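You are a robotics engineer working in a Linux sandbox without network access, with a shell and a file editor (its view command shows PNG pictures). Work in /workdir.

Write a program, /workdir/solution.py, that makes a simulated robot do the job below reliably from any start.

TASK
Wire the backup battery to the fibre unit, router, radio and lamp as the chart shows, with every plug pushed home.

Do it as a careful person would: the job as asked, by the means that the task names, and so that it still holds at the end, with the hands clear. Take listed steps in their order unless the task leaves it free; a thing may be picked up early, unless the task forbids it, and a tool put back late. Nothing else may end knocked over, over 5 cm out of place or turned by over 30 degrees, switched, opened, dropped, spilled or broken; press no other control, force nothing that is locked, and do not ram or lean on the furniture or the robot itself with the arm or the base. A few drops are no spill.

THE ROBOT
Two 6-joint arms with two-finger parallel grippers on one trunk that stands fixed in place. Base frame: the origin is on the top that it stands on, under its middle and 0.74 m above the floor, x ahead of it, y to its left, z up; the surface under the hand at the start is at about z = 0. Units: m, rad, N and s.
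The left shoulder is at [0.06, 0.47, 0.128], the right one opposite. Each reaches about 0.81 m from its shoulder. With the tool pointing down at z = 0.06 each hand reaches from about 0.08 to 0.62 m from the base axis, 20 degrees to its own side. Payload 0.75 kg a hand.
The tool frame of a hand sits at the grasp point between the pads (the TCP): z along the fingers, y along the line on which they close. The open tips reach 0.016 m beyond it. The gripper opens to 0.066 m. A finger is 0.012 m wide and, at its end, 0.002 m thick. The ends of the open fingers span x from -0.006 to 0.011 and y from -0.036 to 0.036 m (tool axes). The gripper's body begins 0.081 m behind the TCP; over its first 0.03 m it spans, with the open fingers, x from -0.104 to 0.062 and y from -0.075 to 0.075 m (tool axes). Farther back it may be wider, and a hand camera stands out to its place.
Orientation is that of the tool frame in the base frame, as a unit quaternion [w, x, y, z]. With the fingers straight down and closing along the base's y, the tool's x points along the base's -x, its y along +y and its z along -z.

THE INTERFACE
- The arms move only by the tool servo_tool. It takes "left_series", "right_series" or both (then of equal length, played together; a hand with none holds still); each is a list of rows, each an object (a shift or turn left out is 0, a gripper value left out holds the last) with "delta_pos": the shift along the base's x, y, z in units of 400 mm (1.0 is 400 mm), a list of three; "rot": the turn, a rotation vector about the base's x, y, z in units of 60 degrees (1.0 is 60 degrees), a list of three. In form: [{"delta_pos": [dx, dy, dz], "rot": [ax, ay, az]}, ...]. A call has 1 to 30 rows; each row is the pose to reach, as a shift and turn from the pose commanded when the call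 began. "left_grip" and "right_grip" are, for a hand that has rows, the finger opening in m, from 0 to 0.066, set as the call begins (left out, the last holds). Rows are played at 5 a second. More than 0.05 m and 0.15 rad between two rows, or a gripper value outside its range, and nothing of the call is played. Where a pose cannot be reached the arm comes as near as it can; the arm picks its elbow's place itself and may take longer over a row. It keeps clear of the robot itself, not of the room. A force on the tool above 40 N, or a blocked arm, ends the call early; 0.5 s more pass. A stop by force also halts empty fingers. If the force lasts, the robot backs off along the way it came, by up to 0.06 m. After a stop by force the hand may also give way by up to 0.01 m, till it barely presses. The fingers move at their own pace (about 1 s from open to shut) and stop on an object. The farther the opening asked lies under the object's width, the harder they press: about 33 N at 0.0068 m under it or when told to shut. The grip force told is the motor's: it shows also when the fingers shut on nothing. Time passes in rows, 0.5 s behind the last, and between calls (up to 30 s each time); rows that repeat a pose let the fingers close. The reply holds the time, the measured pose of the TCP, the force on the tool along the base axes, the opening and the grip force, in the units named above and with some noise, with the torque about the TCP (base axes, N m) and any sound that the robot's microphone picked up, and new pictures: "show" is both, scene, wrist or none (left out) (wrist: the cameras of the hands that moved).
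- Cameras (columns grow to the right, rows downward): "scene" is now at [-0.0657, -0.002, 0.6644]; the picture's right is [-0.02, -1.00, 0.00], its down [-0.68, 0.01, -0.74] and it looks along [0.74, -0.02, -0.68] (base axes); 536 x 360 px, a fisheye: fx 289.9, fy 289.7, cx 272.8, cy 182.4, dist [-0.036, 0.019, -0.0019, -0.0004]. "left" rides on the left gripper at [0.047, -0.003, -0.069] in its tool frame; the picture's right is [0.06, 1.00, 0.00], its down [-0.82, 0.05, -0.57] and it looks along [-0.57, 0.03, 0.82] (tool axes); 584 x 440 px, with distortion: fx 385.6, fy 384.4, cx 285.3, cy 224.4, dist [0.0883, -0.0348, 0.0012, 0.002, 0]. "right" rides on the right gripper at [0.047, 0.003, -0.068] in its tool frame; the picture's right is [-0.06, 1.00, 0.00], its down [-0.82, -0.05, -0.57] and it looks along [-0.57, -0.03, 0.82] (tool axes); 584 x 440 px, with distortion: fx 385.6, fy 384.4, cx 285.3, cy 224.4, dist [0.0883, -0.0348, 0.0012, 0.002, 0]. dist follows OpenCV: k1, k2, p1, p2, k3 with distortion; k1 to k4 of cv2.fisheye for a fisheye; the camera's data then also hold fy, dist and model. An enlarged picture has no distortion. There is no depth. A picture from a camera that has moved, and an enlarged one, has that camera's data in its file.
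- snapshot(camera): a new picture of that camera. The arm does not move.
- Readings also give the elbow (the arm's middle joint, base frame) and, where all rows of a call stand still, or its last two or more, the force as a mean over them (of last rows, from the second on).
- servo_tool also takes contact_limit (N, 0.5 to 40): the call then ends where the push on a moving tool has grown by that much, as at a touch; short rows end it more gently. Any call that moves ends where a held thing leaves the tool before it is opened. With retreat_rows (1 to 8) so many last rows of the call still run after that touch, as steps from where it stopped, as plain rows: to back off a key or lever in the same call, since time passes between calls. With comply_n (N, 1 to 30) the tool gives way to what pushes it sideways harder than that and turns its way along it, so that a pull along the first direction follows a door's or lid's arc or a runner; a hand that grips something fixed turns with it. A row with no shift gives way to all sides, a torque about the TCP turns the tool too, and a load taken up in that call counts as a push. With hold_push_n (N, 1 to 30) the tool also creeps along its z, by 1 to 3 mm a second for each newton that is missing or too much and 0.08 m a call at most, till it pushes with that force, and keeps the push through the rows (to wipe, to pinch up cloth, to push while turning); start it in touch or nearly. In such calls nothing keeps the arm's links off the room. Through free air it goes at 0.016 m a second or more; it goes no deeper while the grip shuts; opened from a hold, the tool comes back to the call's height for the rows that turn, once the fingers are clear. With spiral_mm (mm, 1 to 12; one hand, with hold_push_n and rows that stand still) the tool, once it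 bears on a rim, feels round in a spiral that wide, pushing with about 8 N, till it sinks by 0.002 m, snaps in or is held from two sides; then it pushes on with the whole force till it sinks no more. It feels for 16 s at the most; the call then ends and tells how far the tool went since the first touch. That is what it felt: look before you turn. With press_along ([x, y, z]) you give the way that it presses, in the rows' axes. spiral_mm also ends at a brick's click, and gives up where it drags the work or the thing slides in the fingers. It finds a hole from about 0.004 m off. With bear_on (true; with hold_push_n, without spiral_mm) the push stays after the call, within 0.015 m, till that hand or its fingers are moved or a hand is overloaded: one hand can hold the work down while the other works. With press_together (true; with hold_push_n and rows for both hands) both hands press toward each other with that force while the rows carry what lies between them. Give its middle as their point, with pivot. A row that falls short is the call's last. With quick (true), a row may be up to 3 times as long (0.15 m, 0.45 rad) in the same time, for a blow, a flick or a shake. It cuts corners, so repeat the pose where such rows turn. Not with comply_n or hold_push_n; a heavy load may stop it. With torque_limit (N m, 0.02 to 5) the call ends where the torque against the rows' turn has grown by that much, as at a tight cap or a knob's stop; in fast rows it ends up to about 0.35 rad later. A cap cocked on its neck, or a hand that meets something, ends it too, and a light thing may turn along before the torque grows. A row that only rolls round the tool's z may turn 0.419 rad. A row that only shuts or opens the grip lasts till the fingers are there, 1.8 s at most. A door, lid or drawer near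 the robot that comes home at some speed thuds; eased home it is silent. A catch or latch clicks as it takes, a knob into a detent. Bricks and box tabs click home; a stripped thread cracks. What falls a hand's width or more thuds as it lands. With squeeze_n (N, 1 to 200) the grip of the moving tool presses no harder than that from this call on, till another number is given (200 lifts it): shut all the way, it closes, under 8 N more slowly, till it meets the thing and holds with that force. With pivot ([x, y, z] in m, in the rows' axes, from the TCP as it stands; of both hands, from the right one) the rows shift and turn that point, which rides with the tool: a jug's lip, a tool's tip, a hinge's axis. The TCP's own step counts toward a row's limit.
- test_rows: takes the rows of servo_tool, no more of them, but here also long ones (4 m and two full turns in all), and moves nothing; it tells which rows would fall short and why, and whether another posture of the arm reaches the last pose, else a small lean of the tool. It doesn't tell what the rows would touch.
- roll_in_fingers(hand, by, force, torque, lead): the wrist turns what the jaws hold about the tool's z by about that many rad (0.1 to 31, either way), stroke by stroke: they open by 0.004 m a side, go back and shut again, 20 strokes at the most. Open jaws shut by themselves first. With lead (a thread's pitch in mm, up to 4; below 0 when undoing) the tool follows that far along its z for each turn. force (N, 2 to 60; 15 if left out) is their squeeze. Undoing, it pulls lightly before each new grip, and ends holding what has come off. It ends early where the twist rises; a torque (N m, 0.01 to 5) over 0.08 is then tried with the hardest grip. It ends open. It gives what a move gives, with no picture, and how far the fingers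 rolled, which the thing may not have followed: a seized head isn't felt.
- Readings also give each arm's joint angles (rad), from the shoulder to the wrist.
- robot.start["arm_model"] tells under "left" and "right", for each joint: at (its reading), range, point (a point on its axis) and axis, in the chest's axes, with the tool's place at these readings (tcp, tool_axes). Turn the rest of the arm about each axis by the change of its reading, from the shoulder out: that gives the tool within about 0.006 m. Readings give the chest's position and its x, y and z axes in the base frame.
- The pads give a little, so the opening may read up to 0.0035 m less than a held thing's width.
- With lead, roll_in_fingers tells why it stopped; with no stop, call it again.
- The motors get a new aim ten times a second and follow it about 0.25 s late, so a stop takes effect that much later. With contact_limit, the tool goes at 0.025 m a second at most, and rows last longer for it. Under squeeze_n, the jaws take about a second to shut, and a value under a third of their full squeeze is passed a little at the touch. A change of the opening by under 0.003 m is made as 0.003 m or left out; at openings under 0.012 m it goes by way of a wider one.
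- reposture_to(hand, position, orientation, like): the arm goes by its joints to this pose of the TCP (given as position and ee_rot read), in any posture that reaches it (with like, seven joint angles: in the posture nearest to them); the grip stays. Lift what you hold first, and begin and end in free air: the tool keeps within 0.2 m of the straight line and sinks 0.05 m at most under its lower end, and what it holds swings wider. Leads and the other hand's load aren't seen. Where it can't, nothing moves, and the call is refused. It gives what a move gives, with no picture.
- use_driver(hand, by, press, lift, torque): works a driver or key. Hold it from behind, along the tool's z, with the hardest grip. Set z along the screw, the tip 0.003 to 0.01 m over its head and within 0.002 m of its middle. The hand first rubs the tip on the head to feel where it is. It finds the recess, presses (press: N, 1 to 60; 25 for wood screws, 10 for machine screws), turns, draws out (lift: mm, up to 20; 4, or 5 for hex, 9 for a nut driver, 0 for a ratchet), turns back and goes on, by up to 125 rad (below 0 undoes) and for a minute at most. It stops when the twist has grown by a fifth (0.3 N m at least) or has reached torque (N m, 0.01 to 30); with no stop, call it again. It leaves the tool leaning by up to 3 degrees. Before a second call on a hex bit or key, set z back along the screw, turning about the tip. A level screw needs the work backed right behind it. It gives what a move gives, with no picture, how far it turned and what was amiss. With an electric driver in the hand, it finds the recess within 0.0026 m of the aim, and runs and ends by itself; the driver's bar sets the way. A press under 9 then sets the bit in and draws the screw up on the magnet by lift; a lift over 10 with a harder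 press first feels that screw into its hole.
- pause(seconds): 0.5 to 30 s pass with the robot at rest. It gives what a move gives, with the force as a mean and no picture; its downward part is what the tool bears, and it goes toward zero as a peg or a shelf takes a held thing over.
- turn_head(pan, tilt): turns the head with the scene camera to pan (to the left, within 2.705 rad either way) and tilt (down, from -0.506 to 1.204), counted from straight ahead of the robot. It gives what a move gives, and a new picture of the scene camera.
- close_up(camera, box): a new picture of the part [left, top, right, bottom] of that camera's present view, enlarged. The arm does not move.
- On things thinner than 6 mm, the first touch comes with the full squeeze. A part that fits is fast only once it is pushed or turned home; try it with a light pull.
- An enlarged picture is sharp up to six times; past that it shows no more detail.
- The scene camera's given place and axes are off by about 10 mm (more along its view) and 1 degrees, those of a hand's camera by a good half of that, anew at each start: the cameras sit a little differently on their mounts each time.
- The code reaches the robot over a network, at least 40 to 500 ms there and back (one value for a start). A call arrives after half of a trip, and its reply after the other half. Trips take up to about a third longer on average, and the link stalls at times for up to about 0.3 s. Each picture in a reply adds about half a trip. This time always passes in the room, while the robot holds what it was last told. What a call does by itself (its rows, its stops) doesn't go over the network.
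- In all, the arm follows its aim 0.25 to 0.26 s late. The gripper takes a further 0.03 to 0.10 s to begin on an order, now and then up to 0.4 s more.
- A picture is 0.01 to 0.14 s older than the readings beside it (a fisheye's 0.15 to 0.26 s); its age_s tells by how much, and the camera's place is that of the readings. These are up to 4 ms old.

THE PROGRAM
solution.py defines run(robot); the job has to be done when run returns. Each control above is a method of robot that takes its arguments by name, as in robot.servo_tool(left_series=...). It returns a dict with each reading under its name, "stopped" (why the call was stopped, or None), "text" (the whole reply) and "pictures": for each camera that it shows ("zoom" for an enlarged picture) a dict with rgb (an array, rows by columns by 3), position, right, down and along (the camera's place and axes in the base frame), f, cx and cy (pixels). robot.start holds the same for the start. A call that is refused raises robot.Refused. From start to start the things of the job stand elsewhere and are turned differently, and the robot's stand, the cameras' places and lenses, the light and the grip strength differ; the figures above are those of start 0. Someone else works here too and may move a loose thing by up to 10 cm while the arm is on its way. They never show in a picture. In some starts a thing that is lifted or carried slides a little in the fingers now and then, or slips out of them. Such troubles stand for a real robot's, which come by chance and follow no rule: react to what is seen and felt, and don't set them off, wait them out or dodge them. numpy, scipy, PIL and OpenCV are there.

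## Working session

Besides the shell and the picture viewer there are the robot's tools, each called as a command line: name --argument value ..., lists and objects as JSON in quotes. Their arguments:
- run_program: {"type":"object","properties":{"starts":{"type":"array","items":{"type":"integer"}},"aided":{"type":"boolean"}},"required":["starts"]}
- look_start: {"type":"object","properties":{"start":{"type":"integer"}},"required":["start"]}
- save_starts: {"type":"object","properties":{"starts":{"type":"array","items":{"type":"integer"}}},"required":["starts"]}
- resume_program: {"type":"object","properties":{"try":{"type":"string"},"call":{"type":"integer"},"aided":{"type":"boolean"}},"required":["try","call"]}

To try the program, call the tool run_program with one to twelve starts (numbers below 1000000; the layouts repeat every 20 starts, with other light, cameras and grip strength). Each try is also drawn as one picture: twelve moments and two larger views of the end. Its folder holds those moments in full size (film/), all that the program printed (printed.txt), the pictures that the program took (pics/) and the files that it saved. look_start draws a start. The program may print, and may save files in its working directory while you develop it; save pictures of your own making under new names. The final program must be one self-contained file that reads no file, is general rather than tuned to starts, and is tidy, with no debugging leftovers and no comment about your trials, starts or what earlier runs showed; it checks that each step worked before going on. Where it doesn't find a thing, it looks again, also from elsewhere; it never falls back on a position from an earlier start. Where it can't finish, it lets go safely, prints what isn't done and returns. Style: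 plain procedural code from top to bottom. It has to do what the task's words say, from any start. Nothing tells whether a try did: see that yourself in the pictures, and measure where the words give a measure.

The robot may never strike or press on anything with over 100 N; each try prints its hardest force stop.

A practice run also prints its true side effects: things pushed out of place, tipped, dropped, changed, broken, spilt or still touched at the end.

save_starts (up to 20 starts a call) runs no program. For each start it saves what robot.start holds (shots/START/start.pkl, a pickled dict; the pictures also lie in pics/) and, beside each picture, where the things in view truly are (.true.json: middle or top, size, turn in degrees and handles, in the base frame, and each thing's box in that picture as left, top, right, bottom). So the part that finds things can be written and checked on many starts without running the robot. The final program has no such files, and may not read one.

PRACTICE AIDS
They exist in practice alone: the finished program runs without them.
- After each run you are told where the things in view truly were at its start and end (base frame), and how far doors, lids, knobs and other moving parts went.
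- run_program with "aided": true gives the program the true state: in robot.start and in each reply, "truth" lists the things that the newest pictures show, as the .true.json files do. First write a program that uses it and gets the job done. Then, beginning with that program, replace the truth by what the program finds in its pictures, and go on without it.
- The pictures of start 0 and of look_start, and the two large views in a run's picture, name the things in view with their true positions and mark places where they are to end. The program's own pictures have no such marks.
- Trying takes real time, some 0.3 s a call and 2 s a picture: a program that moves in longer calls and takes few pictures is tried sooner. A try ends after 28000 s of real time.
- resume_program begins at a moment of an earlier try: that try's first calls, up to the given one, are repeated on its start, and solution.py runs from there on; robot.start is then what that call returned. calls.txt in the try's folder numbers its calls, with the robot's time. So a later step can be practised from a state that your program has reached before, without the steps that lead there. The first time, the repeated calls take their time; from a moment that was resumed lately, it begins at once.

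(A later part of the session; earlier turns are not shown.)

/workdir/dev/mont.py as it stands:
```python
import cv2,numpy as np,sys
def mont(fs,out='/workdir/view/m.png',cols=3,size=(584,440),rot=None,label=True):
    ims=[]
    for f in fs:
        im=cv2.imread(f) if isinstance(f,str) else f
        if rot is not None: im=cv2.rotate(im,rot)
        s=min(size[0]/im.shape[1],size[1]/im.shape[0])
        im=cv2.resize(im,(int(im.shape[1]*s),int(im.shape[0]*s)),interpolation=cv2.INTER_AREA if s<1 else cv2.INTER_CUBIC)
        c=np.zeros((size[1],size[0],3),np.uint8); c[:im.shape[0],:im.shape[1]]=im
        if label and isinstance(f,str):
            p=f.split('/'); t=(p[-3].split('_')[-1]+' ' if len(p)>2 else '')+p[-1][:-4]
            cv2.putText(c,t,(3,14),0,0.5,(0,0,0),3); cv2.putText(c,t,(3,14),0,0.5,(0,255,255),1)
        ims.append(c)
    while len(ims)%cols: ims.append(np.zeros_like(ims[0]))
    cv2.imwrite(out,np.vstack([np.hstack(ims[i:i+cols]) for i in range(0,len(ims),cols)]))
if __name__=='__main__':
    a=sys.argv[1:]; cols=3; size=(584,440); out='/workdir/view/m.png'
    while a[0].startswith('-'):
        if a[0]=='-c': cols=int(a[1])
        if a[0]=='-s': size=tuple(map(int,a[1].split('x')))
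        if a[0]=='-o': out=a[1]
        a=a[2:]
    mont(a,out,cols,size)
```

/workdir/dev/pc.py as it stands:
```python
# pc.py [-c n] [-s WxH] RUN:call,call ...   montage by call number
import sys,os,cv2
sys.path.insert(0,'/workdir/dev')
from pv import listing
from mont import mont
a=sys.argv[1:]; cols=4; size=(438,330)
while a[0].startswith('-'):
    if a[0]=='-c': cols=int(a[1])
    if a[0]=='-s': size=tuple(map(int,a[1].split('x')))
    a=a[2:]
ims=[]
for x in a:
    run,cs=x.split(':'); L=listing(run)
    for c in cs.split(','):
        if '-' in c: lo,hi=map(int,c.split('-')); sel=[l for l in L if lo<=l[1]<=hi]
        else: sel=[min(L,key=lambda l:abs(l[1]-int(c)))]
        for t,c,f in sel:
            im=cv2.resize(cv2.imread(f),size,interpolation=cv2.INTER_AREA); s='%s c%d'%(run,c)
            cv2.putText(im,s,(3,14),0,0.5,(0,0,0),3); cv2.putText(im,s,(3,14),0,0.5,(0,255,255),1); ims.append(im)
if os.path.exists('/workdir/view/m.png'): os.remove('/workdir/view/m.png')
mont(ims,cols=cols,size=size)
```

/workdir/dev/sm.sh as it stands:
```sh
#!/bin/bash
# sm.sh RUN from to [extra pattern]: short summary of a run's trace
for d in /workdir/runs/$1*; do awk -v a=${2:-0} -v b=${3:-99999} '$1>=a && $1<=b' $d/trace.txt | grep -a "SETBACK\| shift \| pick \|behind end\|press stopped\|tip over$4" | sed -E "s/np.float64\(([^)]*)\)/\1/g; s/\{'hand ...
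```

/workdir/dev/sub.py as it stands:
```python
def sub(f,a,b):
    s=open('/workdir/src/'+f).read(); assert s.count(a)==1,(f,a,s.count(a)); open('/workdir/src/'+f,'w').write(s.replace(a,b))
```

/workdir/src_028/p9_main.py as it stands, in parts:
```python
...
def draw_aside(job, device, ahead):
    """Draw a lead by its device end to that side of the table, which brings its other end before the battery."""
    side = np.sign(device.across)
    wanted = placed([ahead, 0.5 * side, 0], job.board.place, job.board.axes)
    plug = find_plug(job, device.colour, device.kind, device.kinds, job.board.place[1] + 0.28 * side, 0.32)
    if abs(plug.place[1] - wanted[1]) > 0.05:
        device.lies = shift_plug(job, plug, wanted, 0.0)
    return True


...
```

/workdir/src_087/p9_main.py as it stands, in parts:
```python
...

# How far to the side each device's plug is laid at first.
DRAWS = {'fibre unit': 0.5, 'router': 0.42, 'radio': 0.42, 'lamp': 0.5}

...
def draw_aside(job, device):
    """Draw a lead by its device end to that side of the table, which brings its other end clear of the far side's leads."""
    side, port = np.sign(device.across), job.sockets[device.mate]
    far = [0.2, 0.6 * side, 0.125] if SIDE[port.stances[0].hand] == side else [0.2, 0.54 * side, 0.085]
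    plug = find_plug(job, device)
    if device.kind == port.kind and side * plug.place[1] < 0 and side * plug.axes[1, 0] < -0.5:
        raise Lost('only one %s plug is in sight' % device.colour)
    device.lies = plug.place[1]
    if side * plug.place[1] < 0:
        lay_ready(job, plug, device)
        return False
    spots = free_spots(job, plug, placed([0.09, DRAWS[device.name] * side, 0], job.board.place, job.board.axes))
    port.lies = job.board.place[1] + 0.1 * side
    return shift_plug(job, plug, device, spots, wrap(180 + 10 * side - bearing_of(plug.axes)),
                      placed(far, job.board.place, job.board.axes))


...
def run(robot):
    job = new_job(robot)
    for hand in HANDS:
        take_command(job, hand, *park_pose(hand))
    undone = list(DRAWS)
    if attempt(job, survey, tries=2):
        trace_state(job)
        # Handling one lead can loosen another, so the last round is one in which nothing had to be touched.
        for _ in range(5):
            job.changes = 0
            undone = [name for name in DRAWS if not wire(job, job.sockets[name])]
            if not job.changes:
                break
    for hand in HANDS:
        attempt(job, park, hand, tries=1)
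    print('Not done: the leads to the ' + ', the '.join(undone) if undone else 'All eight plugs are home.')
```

View /workdir/runs/087_start188/film.png

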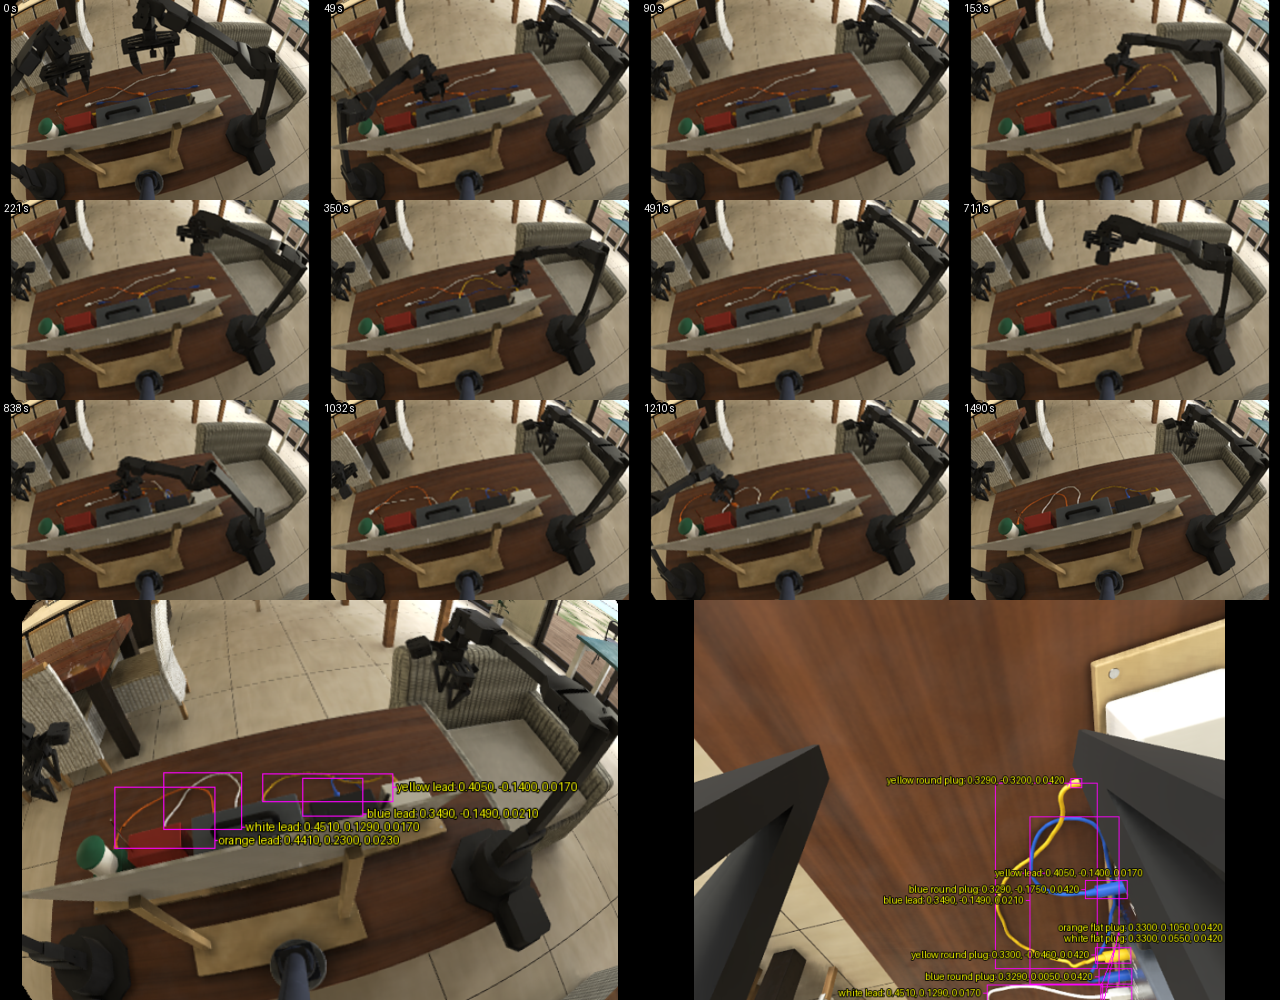

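```bash
cd /workdir && awk '$1>=229 && $1<=283' runs/087_start188/trace.txt | grep -a "held\|down\|recognise" | cut -c1-140; python3 dev/pc.py -c 5 -s 350x264 087_start188:223,228,237,247,253,262,265,275,346,370,430,452,472,493,541
```

```text
229 391 recognise blue round 1.247 0.9931 lead 1.247 [0.3956 -0.063 0.006] bearing 118.8 tilt [-0.5683 0.7948] 0.006 0
231 394 recognise blue round 1.238 0.991 lead 1.238 [0.3947 -0.063 0.005] bearing 118.7 tilt [-1.331 0.9489] 0.006 0
235 402  down [-6.897 1.576 0.1326] 0.018
238 411 held 0.9284 [7.351 0.6209 11.5] [-14.75 0.9939 18.87] [-0.1475 18.42 -0.9094] 0.012
241 417 held 0.8053 [8.506 0.4618 15.66] [-14.49 0.5721 19.39] [-19.88 9.161 1.331] 0.012
247 423 held 0.9722 [9.766 0.4853 14.73] [-13.51 0.8384 15.68] [-19.82 2.445 -0.4588] 0.012
254 435 recognise blue round 1.067 0.9018 lead 1.067 [0.3818 -0.015 0.014] bearing 173.4 tilt [-29.55 -1.548] 0.014 -14
263 457 recognise blue round 0.8686 0.7482 lead 0.8686 [0.3722 -0.011 0.003] bearing 166.4 tilt [-13.68 -2.781] 0.014 -14
265 462 recognise blue round 1.087 0.8683 lead 1.087 [0.3639 -0.017 0.010] bearing -178.5 tilt [-7.204 -3.15] 0.014 -14
268 470  down [2.682 -0.2582 -5.734] 0.022
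281 496 recognise blue round 1.481 0.9969 lead 1.481 [0.3466 -0.058 0.005] bearing -161.1 tilt [-1.769 3.731] 0.006 0
```

View /workdir/view/m.png

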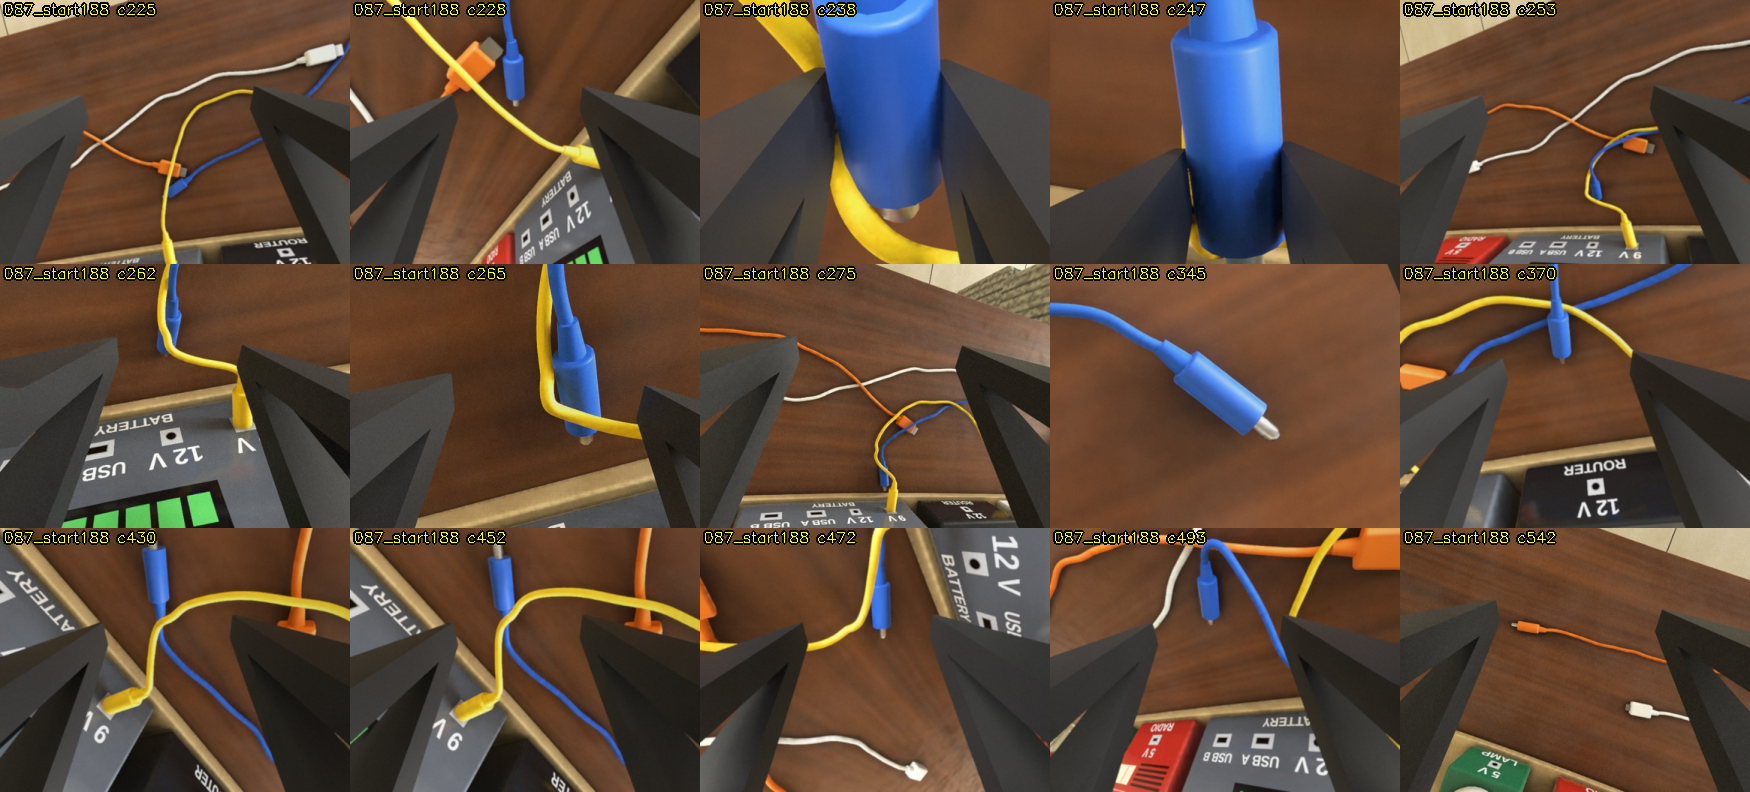

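```bash
cd /workdir && python3 - <<'EOF'
exec(open('/workdir/dev/sub.py').read())
sub('p9_main.py',"""# How far to the side each device's plug is laid at first.
DRAWS = {'fibre unit': 0.5, 'router': 0.42, 'radio': 0.42, 'lamp': 0.5}""","""DEVICES = ('fibre unit', 'router', 'radio', 'lamp')""")
sub('p9_main.py',"DRAWS[device.name] * side","0.5 * side")
sub('p9_main.py',"undone = list(DRAWS)","undone = DEVICES")
sub('p9_main.py',"for name in DRAWS if","for name in DEVICES if")
EOF
grep -n DRAWS src/*.py; python3 dev/clean.py; bash dev/b.sh trace.py
```

```text
unused top run
1804 lines; longest 137 ; over 130: 4
```

run_program --starts '[50,51,52,53,54,55,56,57,58,59,202,208]'

```text
start 50: the program ran to its end; ended at 1297 s after 752 calls; force stops 4, the hardest at 40 N; side effects: none; picture: runs/088_start50/film.png
truly, at the start (base frame, m): yellow lead middle [0.444, -0.042, 0.003]; yellow round plug middle [0.43, 0.203, 0.006], turned 3.0 degrees; yellow round plug middle [0.457, -0.288, 0.006], turned -177.0 degrees; blue lead middle [0.538, 0.139, 0.003]; blue round plug middle [0.524, -0.107, 0.006], turned -177.0 degrees; white lead middle [0.578, 0.025, 0.003]; white flat plug middle [0.582, -0.221, 0.005], turned -179.0 degrees; white small flat plug middle [0.574, 0.269, 0.005], turned 1.0 degrees; orange lead middle [0.492, 0.052, 0.003]; orange flat plug middle [0.483, -0.193, 0.005], turned 179.0 degrees; orange round plug middle [0.501, 0.298, 0.006], turned -2.0 degrees
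truly, at the end (base frame, m): yellow lead middle [0.432, -0.159, 0.017]; yellow round plug middle [0.329, -0.045, 0.042], turned 90.0 degrees; yellow round plug middle [0.329, -0.32, 0.042], turned 89.0 degrees; blue lead middle [0.453, -0.074, 0.019]; blue round plug middle [0.329, 0.005, 0.042], turned 90.0 degrees; blue round plug middle [0.329, -0.175, 0.042], turned 90.0 degrees; white lead middle [0.45, 0.122, 0.019]; white flat plug middle [0.33, 0.054, 0.042], turned 88.0 degrees; orange lead middle [0.441, 0.228, 0.022]; orange round plug middle [0.33, 0.375, 0.043], turned 88.0 degrees
All eight plugs are home.

start 51: the program ran to its end; ended at 1011 s after 699 calls; force stops 0; side effects: none; picture: runs/088_start51/film.png
truly, at the start (base frame, m): yellow lead middle [0.329, -0.004, 0.003]; yellow round plug middle [0.297, 0.24, 0.006], turned 8.0 degrees; yellow round plug middle [0.362, -0.248, 0.006], turned -172.0 degrees; blue lead middle [0.44, -0.128, 0.003]; blue round plug middle [0.432, 0.118, 0.006], turned 2.0 degrees; blue round plug middle [0.448, -0.374, 0.006], turned -178.0 degrees; white lead middle [0.527, -0.061, 0.003]; white flat plug middle [0.54, -0.306, 0.005], turned -177.0 degrees; white small flat plug middle [0.514, 0.183, 0.005], turned 3.0 degrees; orange lead middle [0.409, 0.109, 0.003]; orange flat plug middle [0.391, -0.135, 0.005], turned 176.0 degrees; orange round plug middle [0.428, 0.354, 0.006], turned -4.0 degrees
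truly, at the end (base frame, m): yellow lead middle [0.386, -0.216, 0.019]; yellow round plug middle [0.279, -0.095, 0.042], turned 91.0 degrees; yellow round plug middle [0.279, -0.37, 0.042], turned 89.0 degrees; blue lead middle [0.404, -0.129, 0.02]; blue round plug middle [0.279, -0.045, 0.042], turned 90.0 degrees; blue round plug middle [0.279, -0.225, 0.042], turned 90.0 degrees; white lead middle [0.401, 0.075, 0.019]; white flat plug middle [0.28, 0.005, 0.042], turned 89.0 degrees; white small flat plug middle [0.281, 0.181, 0.042], turned 91.0 degrees; orange lead middle [0.381, 0.165, 0.019]; orange flat plug middle [0.28, 0.055, 0.042], turned 89.0 degrees; orange round plug middle [0.279, 0.325, 0.042], turned 90.0 degrees
All eight plugs are home.

start 52: the program ran to its end; ended at 1099 s after 724 calls; force stops 0; side effects: none; picture: runs/088_start52/film.png
truly, at the start (base frame, m): yellow lead middle [0.325, 0.105, 0.003]; yellow round plug middle [0.346, 0.348, 0.006], turned -3.0 degrees; yellow round plug middle [0.304, -0.138, 0.006], turned 171.0 degrees; blue lead middle [0.427, -0.101, 0.003]; blue round plug middle [0.433, 0.145, 0.006], turned -1.0 degrees; blue round plug middle [0.422, -0.347, 0.006], turned 179.0 degrees; white lead middle [0.482, 0.023, 0.003]; white flat plug middle [0.506, -0.221, 0.005], turned -174.0 degrees; white small flat plug middle [0.459, 0.266, 0.005], turned 6.0 degrees; orange lead middle [0.354, -0.032, 0.003]; orange flat plug middle [0.305, -0.27, 0.005], turned 169.0 degrees; orange round plug middle [0.393, 0.208, 0.006], turned -8.0 degrees
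truly, at the end (base frame, m): yellow lead middle [0.385, -0.173, 0.017]; yellow round plug middle [0.28, -0.045, 0.042], turned 89.0 degrees; blue lead middle [0.404, -0.077, 0.021]; blue round plug middle [0.279, 0.005, 0.042], turned 91.0 degrees; white lead middle [0.4, 0.124, 0.019]; white flat plug middle [0.28, 0.055, 0.042], turned 89.0 degrees; orange lead middle [0.391, 0.228, 0.021]; orange flat plug middle [0.28, 0.105, 0.042], turned 90.0 degrees; orange round plug middle [0.279, 0.375, 0.042], turned 90.0 degrees
Setback: the blue plug cannot be taken this way
All eight plugs are home.

start 53: the program ran to its end; ended at 1164 s after 743 calls; force stops 1, the hardest at 40 N; side effects: none; picture: runs/088_start53/film.png
truly, at the start (base frame, m): yellow lead middle [0.327, 0.06, 0.003]; yellow round plug middle [0.315, 0.306, 0.006], turned 3.0 degrees; yellow round plug middle [0.34, -0.185, 0.006], turned -177.0 degrees; blue lead middle [0.447, -0.085, 0.003]; blue round plug middle [0.468, 0.16, 0.006], turned -5.0 degrees; blue round plug middle [0.426, -0.33, 0.006], turned 175.0 degrees; white lead middle [0.52, -0.004, 0.003]; white flat plug middle [0.49, -0.247, 0.005], turned 173.0 degrees; white small flat plug middle [0.551, 0.239, 0.005], turned -7.0 degrees; orange lead middle [0.384, -0.09, 0.003]; orange flat plug middle [0.369, -0.336, 0.005], turned 177.0 degrees; orange round plug middle [0.399, 0.155, 0.006], turned -3.0 degrees
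truly, at the end (base frame, m): yellow lead middle [0.381, -0.22, 0.017]; yellow round plug middle [0.28, -0.095, 0.042], turned 90.0 degrees; yellow round plug middle [0.279, -0.37, 0.042], turned 89.0 degrees; blue lead middle [0.404, -0.133, 0.019]; blue round plug middle [0.279, -0.045, 0.042], turned 90.0 degrees; blue round plug middle [0.279, -0.225, 0.042], turned 90.0 degrees; white lead middle [0.399, 0.072, 0.019]; white flat plug middle [0.28, 0.005, 0.042], turned 89.0 degrees; white small flat plug middle [0.281, 0.181, 0.042], turned 92.0 degrees; orange lead middle [0.378, 0.164, 0.018]; orange flat plug middle [0.28, 0.055, 0.042], turned 90.0 degrees; orange round plug middle [0.279, 0.325, 0.042], turned 90.0 degrees
All eight plugs are home.

start 54: the program ran to its end; ended at 1077 s after 719 calls; force stops 1, the hardest at 40 N; side effects: none; picture: runs/088_start54/film.png
truly, at the start (base frame, m): yellow lead middle [0.409, -0.06, 0.003]; yellow round plug middle [0.41, 0.186, 0.006], turned 6.0 degrees; yellow round plug middle [0.39, -0.306, 0.006], turned 175.0 degrees; blue lead middle [0.551, -0.024, 0.003]; blue round plug middle [0.526, 0.22, 0.007], turned 6.0 degrees; blue round plug middle [0.575, -0.269, 0.006], turned -174.0 degrees; white lead middle [0.513, 0.035, 0.003]; white flat plug middle [0.449, -0.202, 0.005], turned 165.0 degrees; white small flat plug middle [0.577, 0.27, 0.005], turned -15.0 degrees; orange lead middle [0.429, 0.194, 0.003]; orange flat plug middle [0.48, -0.046, 0.005], turned -168.0 degrees; orange round plug middle [0.379, 0.434, 0.006], turned 12.0 degrees
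truly, at the end (base frame, m): yellow lead middle [0.434, -0.159, 0.018]; yellow round plug middle [0.329, -0.045, 0.042], turned 90.0 degrees; yellow round plug middle [0.329, -0.32, 0.042], turned 90.0 degrees; blue lead middle [0.452, -0.082, 0.018]; blue round plug middle [0.329, -0.175, 0.042], turned 90.0 degrees; white lead middle [0.452, 0.128, 0.019]; orange lead middle [0.441, 0.228, 0.021]; orange round plug middle [0.329, 0.375, 0.042], turned 90.0 degrees
Setback: the blue plug cannot be taken this way
All eight plugs are home.

start 55: the program ran to its end; ended at 1107 s after 762 calls; force stops 1, the hardest at 40 N; side effects: none; picture: runs/088_start55/film.png
truly, at the start (base frame, m): yellow lead middle [0.37, -0.092, 0.003]; yellow round plug middle [0.353, 0.153, 0.006], turned 4.0 degrees; yellow round plug middle [0.388, -0.337, 0.006], turned -176.0 degrees; blue lead middle [0.461, -0.094, 0.003]; blue round plug middle [0.471, 0.151, 0.006], turned -2.0 degrees; white lead middle [0.514, 0.067, 0.003]; white flat plug middle [0.534, -0.178, 0.005], turned -175.0 degrees; white small flat plug middle [0.494, 0.31, 0.005], turned 5.0 degrees; orange lead middle [0.383, 0.119, 0.003]; orange flat plug middle [0.396, -0.127, 0.005], turned -177.0 degrees; orange round plug middle [0.37, 0.364, 0.006], turned 3.0 degrees
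truly, at the end (base frame, m): yellow lead middle [0.385, -0.218, 0.017]; yellow round plug middle [0.28, -0.095, 0.042], turned 90.0 degrees; yellow round plug middle [0.279, -0.37, 0.042], turned 89.0 degrees; blue lead middle [0.403, -0.127, 0.019]; blue round plug middle [0.279, -0.045, 0.042], turned 90.0 degrees; blue round plug middle [0.279, -0.225, 0.042], turned 89.0 degrees; white lead middle [0.398, 0.069, 0.021]; white flat plug middle [0.28, 0.005, 0.043], turned 90.0 degrees; white small flat plug middle [0.281, 0.181, 0.042], turned 92.0 degrees; orange lead middle [0.381, 0.165, 0.019]; orange flat plug middle [0.28, 0.055, 0.042], turned 90.0 degrees; orange round plug middle [0.279, 0.325, 0.042], turned 90.0 degrees
All eight plugs are home.

start 56: the program ran to its end; ended at 1259 s after 707 calls; force stops 0; side effects: none; picture: runs/088_start56/film.png
truly, at the start (base frame, m): yellow lead middle [0.364, -0.1, 0.003]; yellow round plug middle [0.377, 0.146, 0.006], turned -3.0 degrees; yellow round plug middle [0.35, -0.345, 0.006], turned 177.0 degrees; blue lead middle [0.481, 0.065, 0.003]; blue round plug middle [0.467, 0.31, 0.006], turned 3.0 degrees; blue round plug middle [0.496, -0.18, 0.006], turned -177.0 degrees; white lead middle [0.553, 0.092, 0.003]; white flat plug middle [0.553, -0.154, 0.005], turned -180.0 degrees; white small flat plug middle [0.553, 0.336, 0.005], turned 0.0 degrees; orange lead middle [0.312, -0.073, 0.003]; orange flat plug middle [0.307, -0.319, 0.005], turned 179.0 degrees; orange round plug middle [0.318, 0.172, 0.006], turned -1.0 degrees
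truly, at the end (base frame, m): yellow lead middle [0.383, -0.22, 0.017]; yellow round plug middle [0.28, -0.095, 0.042], turned 90.0 degrees; yellow round plug middle [0.279, -0.37, 0.042], turned 89.0 degrees; blue lead middle [0.403, -0.124, 0.02]; blue round plug middle [0.279, -0.045, 0.042], turned 90.0 degrees; blue round plug middle [0.279, -0.225, 0.042], turned 90.0 degrees; white lead middle [0.399, 0.072, 0.017]; white flat plug middle [0.28, 0.004, 0.042], turned 88.0 degrees; white small flat plug middle [0.281, 0.18, 0.042], turned 91.0 degrees; orange lead middle [0.379, 0.165, 0.019]; orange flat plug middle [0.28, 0.055, 0.042], turned 89.0 degrees; orange round plug middle [0.279, 0.325, 0.042], turned 90.0 degrees
All eight plugs are home.

start 57: the program ran to its end; ended at 1078 s after 691 calls; force stops 1, the hardest at 40 N; side effects: none; picture: runs/088_start57/film.png
truly, at the start (base frame, m): yellow lead middle [0.38, 0.091, 0.003]; yellow round plug middle [0.395, 0.336, 0.006], turned -4.0 degrees; yellow round plug middle [0.364, -0.154, 0.006], turned 176.0 degrees; blue lead middle [0.455, -0.106, 0.003]; blue round plug middle [0.421, 0.137, 0.006], turned 8.0 degrees; blue round plug middle [0.489, -0.35, 0.006], turned -172.0 degrees; white lead middle [0.52, -0.026, 0.003]; white flat plug middle [0.463, -0.264, 0.006], turned 165.0 degrees; white small flat plug middle [0.575, 0.212, 0.005], turned -13.0 degrees; orange lead middle [0.462, 0.063, 0.003]; orange flat plug middle [0.452, -0.182, 0.006], turned -179.0 degrees; orange round plug middle [0.474, 0.309, 0.006], turned -3.0 degrees
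truly, at the end (base frame, m): yellow lead middle [0.42, -0.145, 0.018]; yellow round plug middle [0.329, -0.045, 0.042], turned 91.0 degrees; yellow round plug middle [0.329, -0.32, 0.042], turned 89.0 degrees; blue lead middle [0.436, -0.116, 0.025]; blue round plug middle [0.329, 0.005, 0.042], turned 89.0 degrees; blue round plug middle [0.329, -0.175, 0.042], turned 90.0 degrees; white lead middle [0.45, 0.122, 0.019]; white flat plug middle [0.33, 0.054, 0.042], turned 88.0 degrees; orange lead middle [0.441, 0.243, 0.022]; orange round plug middle [0.329, 0.375, 0.042], turned -90.0 degrees
All eight plugs are home.

start 58: the program ran to its end; ended at 1012 s after 684 calls; force stops 0; side effects: none; picture: runs/088_start58/film.png
truly, at the start (base frame, m): yellow lead middle [0.345, 0.13, 0.003]; yellow round plug middle [0.339, 0.376, 0.006], turned 2.0 degrees; yellow round plug middle [0.351, -0.115, 0.006], turned -178.0 degrees; blue lead middle [0.492, -0.051, 0.003]; blue round plug middle [0.469, 0.189, 0.006], turned -4.0 degrees; blue round plug middle [0.544, -0.291, 0.006], turned -167.0 degrees; white lead middle [0.51, 0.167, 0.003]; white flat plug middle [0.56, -0.073, 0.005], turned -168.0 degrees; white small flat plug middle [0.46, 0.406, 0.005], turned 12.0 degrees; orange lead middle [0.409, 0.024, 0.003]; orange flat plug middle [0.379, -0.219, 0.005], turned 173.0 degrees; orange round plug middle [0.441, 0.268, 0.006], turned -8.0 degrees
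truly, at the end (base frame, m): yellow lead middle [0.381, -0.161, 0.018]; yellow round plug middle [0.279, -0.045, 0.042], turned 90.0 degrees; yellow round plug middle [0.279, -0.32, 0.042], turned 89.0 degrees; blue lead middle [0.403, -0.077, 0.019]; blue round plug middle [0.279, 0.005, 0.042], turned 90.0 degrees; white lead middle [0.399, 0.12, 0.019]; white flat plug middle [0.28, 0.054, 0.042], turned 87.0 degrees; orange lead middle [0.392, 0.231, 0.022]; orange flat plug middle [0.28, 0.105, 0.042], turned 90.0 degrees; orange round plug middle [0.279, 0.375, 0.042], turned 90.0 degrees
All eight plugs are home.

start 59: the program ran to its end; ended at 1147 s after 761 calls; force stops 3, the hardest at 40 N; side effects: none; picture: runs/088_start59/film.png
truly, at the start (base frame, m): yellow lead middle [0.36, -0.04, 0.003]; yellow round plug middle [0.376, 0.205, 0.006], turned -3.0 degrees; yellow round plug middle [0.345, -0.286, 0.006], turned 177.0 degrees; blue lead middle [0.558, 0.037, 0.003]; blue round plug middle [0.618, 0.273, 0.007], turned -18.0 degrees; blue round plug middle [0.518, -0.205, 0.006], turned 169.0 degrees; white lead middle [0.599, 0.118, 0.003]; white flat plug middle [0.583, -0.125, 0.005], turned 176.0 degrees; white small flat plug middle [0.594, 0.362, 0.005], turned -2.0 degrees; orange lead middle [0.456, -0.033, 0.003]; orange flat plug middle [0.47, -0.279, 0.005], turned -177.0 degrees; orange round plug middle [0.443, 0.212, 0.006], turned 3.0 degrees
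truly, at the end (base frame, m): yellow lead middle [0.439, -0.172, 0.016]; yellow round plug middle [0.33, -0.045, 0.042], turned 89.0 degrees; yellow round plug middle [0.329, -0.32, 0.042], turned 90.0 degrees; blue lead middle [0.453, -0.076, 0.018]; blue round plug middle [0.329, 0.005, 0.042], turned 90.0 degrees; blue round plug middle [0.329, -0.175, 0.042], turned 90.0 degrees; white lead middle [0.449, 0.127, 0.018]; white small flat plug middle [0.331, 0.23, 0.043], turned 90.0 degrees; orange lead middle [0.429, 0.214, 0.018]; orange flat plug middle [0.33, 0.105, 0.042], turned 89.0 degrees; orange round plug middle [0.329, 0.375, 0.042], turned 90.0 degrees
All eight plugs are home.

start 202: the program ran to its end; ended at 3068 s after 1497 calls; force stops 4, the hardest at 40 N; side effects: none; picture: runs/088_start202/film.png
truly, at the start (base frame, m): yellow lead middle [0.389, -0.006, 0.003]; yellow round plug middle [0.445, 0.233, 0.006], turned -14.0 degrees; yellow round plug middle [0.351, -0.249, 0.006], turned 171.0 degrees; blue lead middle [0.4, 0.02, 0.004]; blue round plug middle [0.385, -0.208, 0.006], turned 152.0 degrees; white lead middle [0.56, -0.055, 0.003]; white flat plug middle [0.547, -0.3, 0.005], turned 177.0 degrees; white small flat plug middle [0.573, 0.189, 0.005], turned -3.0 degrees; orange lead middle [0.471, -0.139, 0.003]; orange flat plug middle [0.497, -0.379, 0.005], turned 180.0 degrees; orange round plug middle [0.478, 0.097, 0.006], turned -14.0 degrees
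truly, at the end (base frame, m): yellow lead middle [0.438, -0.272, 0.018]; yellow round plug middle [0.33, -0.145, 0.041], turned 91.0 degrees; yellow round plug middle [0.329, -0.42, 0.042], turned 89.0 degrees; blue lead middle [0.443, -0.152, 0.019]; blue round plug middle [0.329, -0.095, 0.042], turned 89.0 degrees; blue round plug middle [0.329, -0.275, 0.042], turned 95.0 degrees; white lead middle [0.452, 0.041, 0.015]; white flat plug middle [0.33, -0.046, 0.042], turned 88.0 degrees; orange lead middle [0.378, 0.158, 0.04]; orange flat plug middle [0.458, 0.014, 0.005], turned -21.0 degrees
Setback: the blue plug cannot be taken this way
Setback: the white plug sits badly in the fingers
Setback: the white plug sits badly in the fingers
Setback: the orange plug cannot be taken this way
Setback: the orange plug sits badly in the fingers
Setback: the orange plug is no longer where it was
Setback: the orange plug sits badly in the fingers
Setback: row 4 steps farther than a row can; nothing moved
Not done: the leads to the fibre unit, the router, the radio, the lamp

start 208: the program ran to its end; ended at 1139 s after 765 calls; force stops 4, the hardest at 40 N; side effects: none; picture: runs/088_start208/film.png
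truly, at the start (base frame, m): yellow lead middle [0.359, -0.054, 0.003]; yellow round plug middle [0.369, 0.192, 0.006], turned -2.0 degrees; yellow round plug middle [0.35, -0.3, 0.006], turned 178.0 degrees; blue lead middle [0.409, -0.092, 0.003]; blue round plug middle [0.426, 0.153, 0.006], turned -4.0 degrees; blue round plug middle [0.392, -0.337, 0.006], turned 176.0 degrees; white lead middle [0.488, -0.021, 0.003]; white flat plug middle [0.534, -0.261, 0.005], turned -168.0 degrees; white small flat plug middle [0.435, 0.216, 0.005], turned 8.0 degrees; orange lead middle [0.497, 0.161, 0.003]; orange flat plug middle [0.422, -0.06, 0.005], turned 155.0 degrees; orange round plug middle [0.489, 0.401, 0.006], turned 9.0 degrees
truly, at the end (base frame, m): yellow lead middle [0.43, -0.159, 0.018]; yellow round plug middle [0.33, -0.045, 0.042], turned 90.0 degrees; blue lead middle [0.445, -0.115, 0.02]; blue round plug middle [0.329, 0.005, 0.042], turned 89.0 degrees; blue round plug middle [0.329, -0.175, 0.042], turned 89.0 degrees; white lead middle [0.447, 0.157, 0.019]; white flat plug middle [0.33, 0.055, 0.042], turned 89.0 degrees; orange lead middle [0.441, 0.229, 0.023]; orange flat plug middle [0.33, 0.105, 0.042], turned 90.0 degrees; orange round plug middle [0.329, 0.375, 0.042], turned 90.0 degrees
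Setback: the white plug cannot be taken this way
All eight plugs are home.
```

```bash
cd /workdir && ls && ls src && wc -l src/* && bash dev/sm.sh 088_start202 0 9999 | cut -c1-220 | head -150
```

```text
dev
pics
runs
shots
solution.py
src
src_028
src_031
src_032
src_033
src_035
src_042
src_043
src_044
src_045
src_052
src_058
src_066
src_067
src_076
src_085
src_087
start0
view
p0_head.py
p1_arm.py
p2_cam.py
p3_fit.py
p4_room.py
p5_table.py
p6_board.py
p7_pick.py
p8_push.py
p9_main.py
   26 src/p0_head.py
  206 src/p1_arm.py
   76 src/p2_cam.py
  183 src/p3_fit.py
   63 src/p4_room.py
  190 src/p5_table.py
  130 src/p6_board.py
  440 src/p7_pick.py
  266 src/p8_push.py
  253 src/p9_main.py
 1833 total
45 shift [0.360 -0.25 0.005] -103.1 to [0.413 -0.575 0.006] 170 r f0 p0 r0
48 pick yellow round r f0 p0 r-20 [0.349 -0.258 0.009] -101.2 0.000 [0 0] [0 0] 
71 pick yellow round r f180 p18 r0 [0.454 -0.210 0.004] 87.5 -0.005 [12 0] [0 0] SWEEP 0.002
124 shift [0.423 -0.549 0.007] -135.9 to [0.428 -0.421 0.006] 145 r f0 p0 r0
128 pick yellow round r f0 p0 r0 [0.422 -0.552 0.009] -135 0.000 [0 0] [0 0] 
149 pick yellow round r f180 p18 r0 [0.425 -0.431 0.006] 98.57 -0.005 [0 0] [0 0] 
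201 shift [0.494 -0.300 0.004] -67.25 to [0.413 -0.575 0.006] 170 r f0 p0 r0
204 pick blue round r f0 p0 r0 [0.488 -0.297 0.007] -66.04 -0.009 [50 0] [32 0] 
227 pick blue round r f180 p18 r0 [0.399 -0.221 0.002] 132.3 -0.005 [44 64] [35 7] 
227 SETBACK the blue plug cannot be taken this way
232 shift [0.399 -0.221 0.002] 132.3 to [0.443 -0.101 0.006] 145 r f0 p0 r0
237 pick blue round r f0 p0 r0 [0.403 -0.222 0.002] 130.7 0.008 [38 30] [32 0] SWEEP 0.021
303 pick blue round r f180 p18 r0 [0.476 -0.103 0.007] 130.2 -0.005 [0 0] [0 0] 
354 shift [0.431 -0.515 0.007] -115.3 to [0.428 -0.279 0.006] 145 r f0 p0 r0
357 pick blue round r f0 p0 r0 [0.428 -0.519 0.009] -114 0.000 [0 0] [0 0] 
377 pick blue round r f180 p18 r0 [0.423 -0.283 0.005] 111.8 -0.005 [0 0] [0 0] 
431 shift [0.555 0.192 0.003] 89.39 to [0.413 0.424 0.005] -170 l f0 p0 r0
434 pick white small l f0 p0 r0 [0.568 0.192 0.009] 88.96 0.000 [0 0] [0 0] 
460 shift [0.494 0.044 0.004] -107.1 to [0.428 0.009 0.005] 145 l f0 p10 r10
467 pick white flat l f0 p-10 r0 [0.506 0.042 0.014] -106.8 0.000 [0 0] [0 0] 
491 pick white flat r f180 p10 r8 [0.432 -0.012 0.004] 142.6 -0.005 [0 0] [0 0] 
507 SETBACK the white plug sits badly in the fingers
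516 shift [0.416 -0.054 0.005] 171.3 to [0.443 -0.110 0.005] 130 r f0 p0 r0
520 pick white flat r f0 p0 r0 [0.412 -0.056 0.007] 172.1 0.008 [0 0] [0 0] 
540 pick white flat r f180 p10 r0 [0.452 -0.127 0.006] 129.4 -0.005 [0 0] [0 0] 
556 SETBACK the white plug sits badly in the fingers
565 shift [0.418 -0.048 0.006] 136 to [0.443 -0.125 0.005] 160 r f180 p10 r0
568 pick white flat r f180 p10 r0 [0.415 -0.053 0.007] 137.2 -0.009 [0 0] [0 0] 
587 pick white flat r f180 p10 r0 [0.434 -0.126 0.006] 150.1 -0.005 [0 0] [0 0] 
627 press stopped 17 : the force on the tool passed its limit 
648 shift [0.565 0.087 0.003] 153.2 to [0.413 0.144 0.005] -145 l f0 p10 r0
652 pick white small l f0 p20 r10 [0.578 0.086 0.009] 153.1 0.000 [0 0] [0 0] 
672 pick white small l f180 p26 r0 [0.417 0.135 0.018] -145.4 -0.005 [0 0] [0 0] 
712 press stopped 17 : the force on the tool passed its limit a
750 shift [0.344 -0.255 0.013] -124.7 to [0.398 -0.025 0.006] -145 r f0 p-10 r-20
756 pick orange round r f0 p-30 r-20 [0.34 -0.265 0.015] -125.8 -0.009 [0 0] [0 0] 
779 shift [0.419 -0.007 0.006] -52.31 to [0.428 0.050 0.006] 170 r f0 p0 r-20
785 pick orange round r f0 p20 r0 [0.414 -0.009 0.004] -50.75 0.000 [0 0] [0 0] 
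808 shift [0.444 0.049 0.006] -81.02 to [0.413 0.424 0.006] -170 l f0 p0 r0
813 pick orange round l f0 p0 r0 [0.453 0.050 0.009] -81.49 0.000 [0 0] [0 0] 
836 shift [0.429 0.139 0.003] 88.34 to [0.413 0.060 0.005] -145 l f0 p0 r0
839 pick orange flat l f0 p0 r0 [0.442 0.141 0.011] -92.46 0.000 [0 0] [0 0] 
839 SETBACK the orange plug cannot be taken this way
844 shift [0.442 0.141 0.011] -92.46 to [0.413 0.060 0.005] -130 l f0 p0 r0
848 pick orange flat l f0 p0 r0 [0.439 0.141 0.011] -92.95 0.008 [0 0] [0 0] 
855 tip over [0.417 0.068 0.021] 1 120
868 shift [0.393 0.038 0.009] 172.8 to [0.413 0.045 0.005] -160 r f0 p0 r-20
875 pick orange flat r f0 p0 r-20 [0.407 0.031 0.003] 169.1 0.008 [0 0] [0 0] 
882 tip over [0.511 -0.187 0.021] -1 90
903 shift [0.494 -0.219 0.018] 136.2 to [0.428 0.030 0.005] -145 r f0 p20 r-10
918 pick orange flat r f0 p20 r0 [0.53 -0.249 0.011] 146.3 0.008 [0 0] [0 0] 
949 pick orange flat l f180 p10 r15 [0.427 0.063 0.013] -101.7 -0.005 [0 0] [0 0] 
965 SETBACK the orange plug sits badly in the fingers
974 shift [0.419 0.001 0.007] -97.5 to [0.398 0.054 0.005] -130 l f180 p20 r0
977 pick orange flat l f180 p20 r0 [0.429 0.005 0.013] -97.22 -0.009 [0 0] [0 0] 
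995 shift [0.380 0.041 0.008] -123.5 to [0.398 0.054 0.005] -166.5 l f180 p20 r0
998 pick orange flat l f180 p20 r10 [0.393 0.045 0.017] -124.1 -0.009 [0 0] [0 0] 
1016 shift [0.375 0.046 0.008] -122.6 to [0.398 0.054 0.005] 171.1 l f180 p20 r-10
1019 pick orange flat l f180 p20 r10 [0.388 0.049 0.017] -122.9 -0.009 [0 0] [0 0] 
1037 shift [0.383 0.041 0.008] -120.7 to [0.398 0.054 0.005] 170 l f180 p10 r-10
1040 pick orange flat l f180 p10 r10 [0.393 0.045 0.014] -121.3 -0.009 [0 0] [0 0] 
1058 shift [0.380 0.042 0.008] -125.2 to [0.398 0.054 0.005] 140 l f0 p-10 r10
1063 pick orange flat l f0 p-20 r-10 [0.391 0.043 0.018] -125.3 -0.009 [0 0] [0 0] 
1101 SETBACK the orange plug is no longer where it was
1110 shift [0.543 0.042 0.003] 23.8 to [0.428 0.269 0.006] 140 l f0 p-20 r0
1113 pick orange round l f0 p-20 r-20 [0.556 0.044 0.010] 24.1 0.008 [0 7] [0 7] SWEEP 0.015
1134 pick orange round l f180 p18 r10 [0.434 0.261 0.009] 158.5 -0.005 [0 0] [0 0] 
1196 press stopped 20 : the force on the tool passed its limit a
1196  behind end [8.354 -1.257 1.195] [4 -1.9 2]
1215 press stopped 17 : the force on the tool passed its limit a
1215  behind end [9.416 -0.769 0.339] [1.1 -1.9 0.4]
1227 shift [0.429 0.018 0.005] -9.885 to [0.398 0.054 0.005] -85 l f180 p0 r10
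1231 pick orange flat l f180 p0 r10 [0.435 0.020 0.011] -11.03 0.000 [0 0] [0 0] 
1252 pick orange flat l f180 p10 r30 [0.418 0.067 0.013] -87.03 -0.005 [0 0] [0 0] 
1268 SETBACK the orange plug sits badly in the fingers
1277 shift [0.404 -0.001 0.012] -168.6 to [0.398 0.008 0.005] -70 r f0 p20 r-10
1283 pick orange flat r f0 p0 r-10 [0.417 -0.010 0.008] -173 0.008 [0 0] [0 0] 
1302 shift [0.405 0.022 0.006] -96.01 to [0.398 0.053 0.005] -134 l f0 p-10 r0
1309 pick orange flat l f0 p-10 r-10 [0.392 0.029 0.011] -91.56 0.008 [0 0] [0 0] 
1316 tip over [0.403 0.061 0.021] 1 120
1329 shift [0.424 0.030 0.010] -110.5 to [0.398 0.053 0.005] -119 l f180 p20 r0
1332 pick orange flat l f180 p20 r0 [0.436 0.033 0.019] -110.5 0.008 [0 0] [0 0] 
1339 tip over [0.405 0.060 0.021] -1 120
1353 shift [0.388 0.044 0.012] -43.82 to [0.413 0.068 0.005] -104 r f0 p30 r-10
1359 pick orange flat r f0 p10 r10 [0.400 0.036 0.004] -46.79 0.008 [0 0] [0 0] 
1380 shift [0.396 0.079 0.010] -38.55 to [0.443 0.158 0.005] 140 l f180 p0 r-10
1384 pick orange flat l f180 p10 r10 [0.405 0.081 0.017] -38.81 0.008 [0 0] [0 0] 
1405 shift [0.454 0.196 0.003] 87.66 to [0.413 0.068 0.005] -92.66 l f0 p0 r0
1408 pick orange flat l f0 p0 r0 [0.466 0.198 0.011] 88.63 0.008 [0 0] [0 0] 
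1440 shift [0.410 0.071 0.013] -128.9 to [0.428 0.083 0.005] -93.76 l f0 p0 r0
1444 pick orange flat l f0 p0 r0 [0.417 0.077 0.011] -129 0.008 [0 0] [0 0] 
1449 SETBACK row 4 steps farther than a row can; nothing moved
1470 shift [0.410 0.071 0.013] -128.8 to [0.428 0.083 0.005] -123.8 l f180 p0 r0
1473 pick orange flat l f180 p0 r0 [0.414 0.078 0.013] -129.1 -0.009 [0 0] [0 0] 
1480 tip over [0.425 0.092 0.021] 1 120
```

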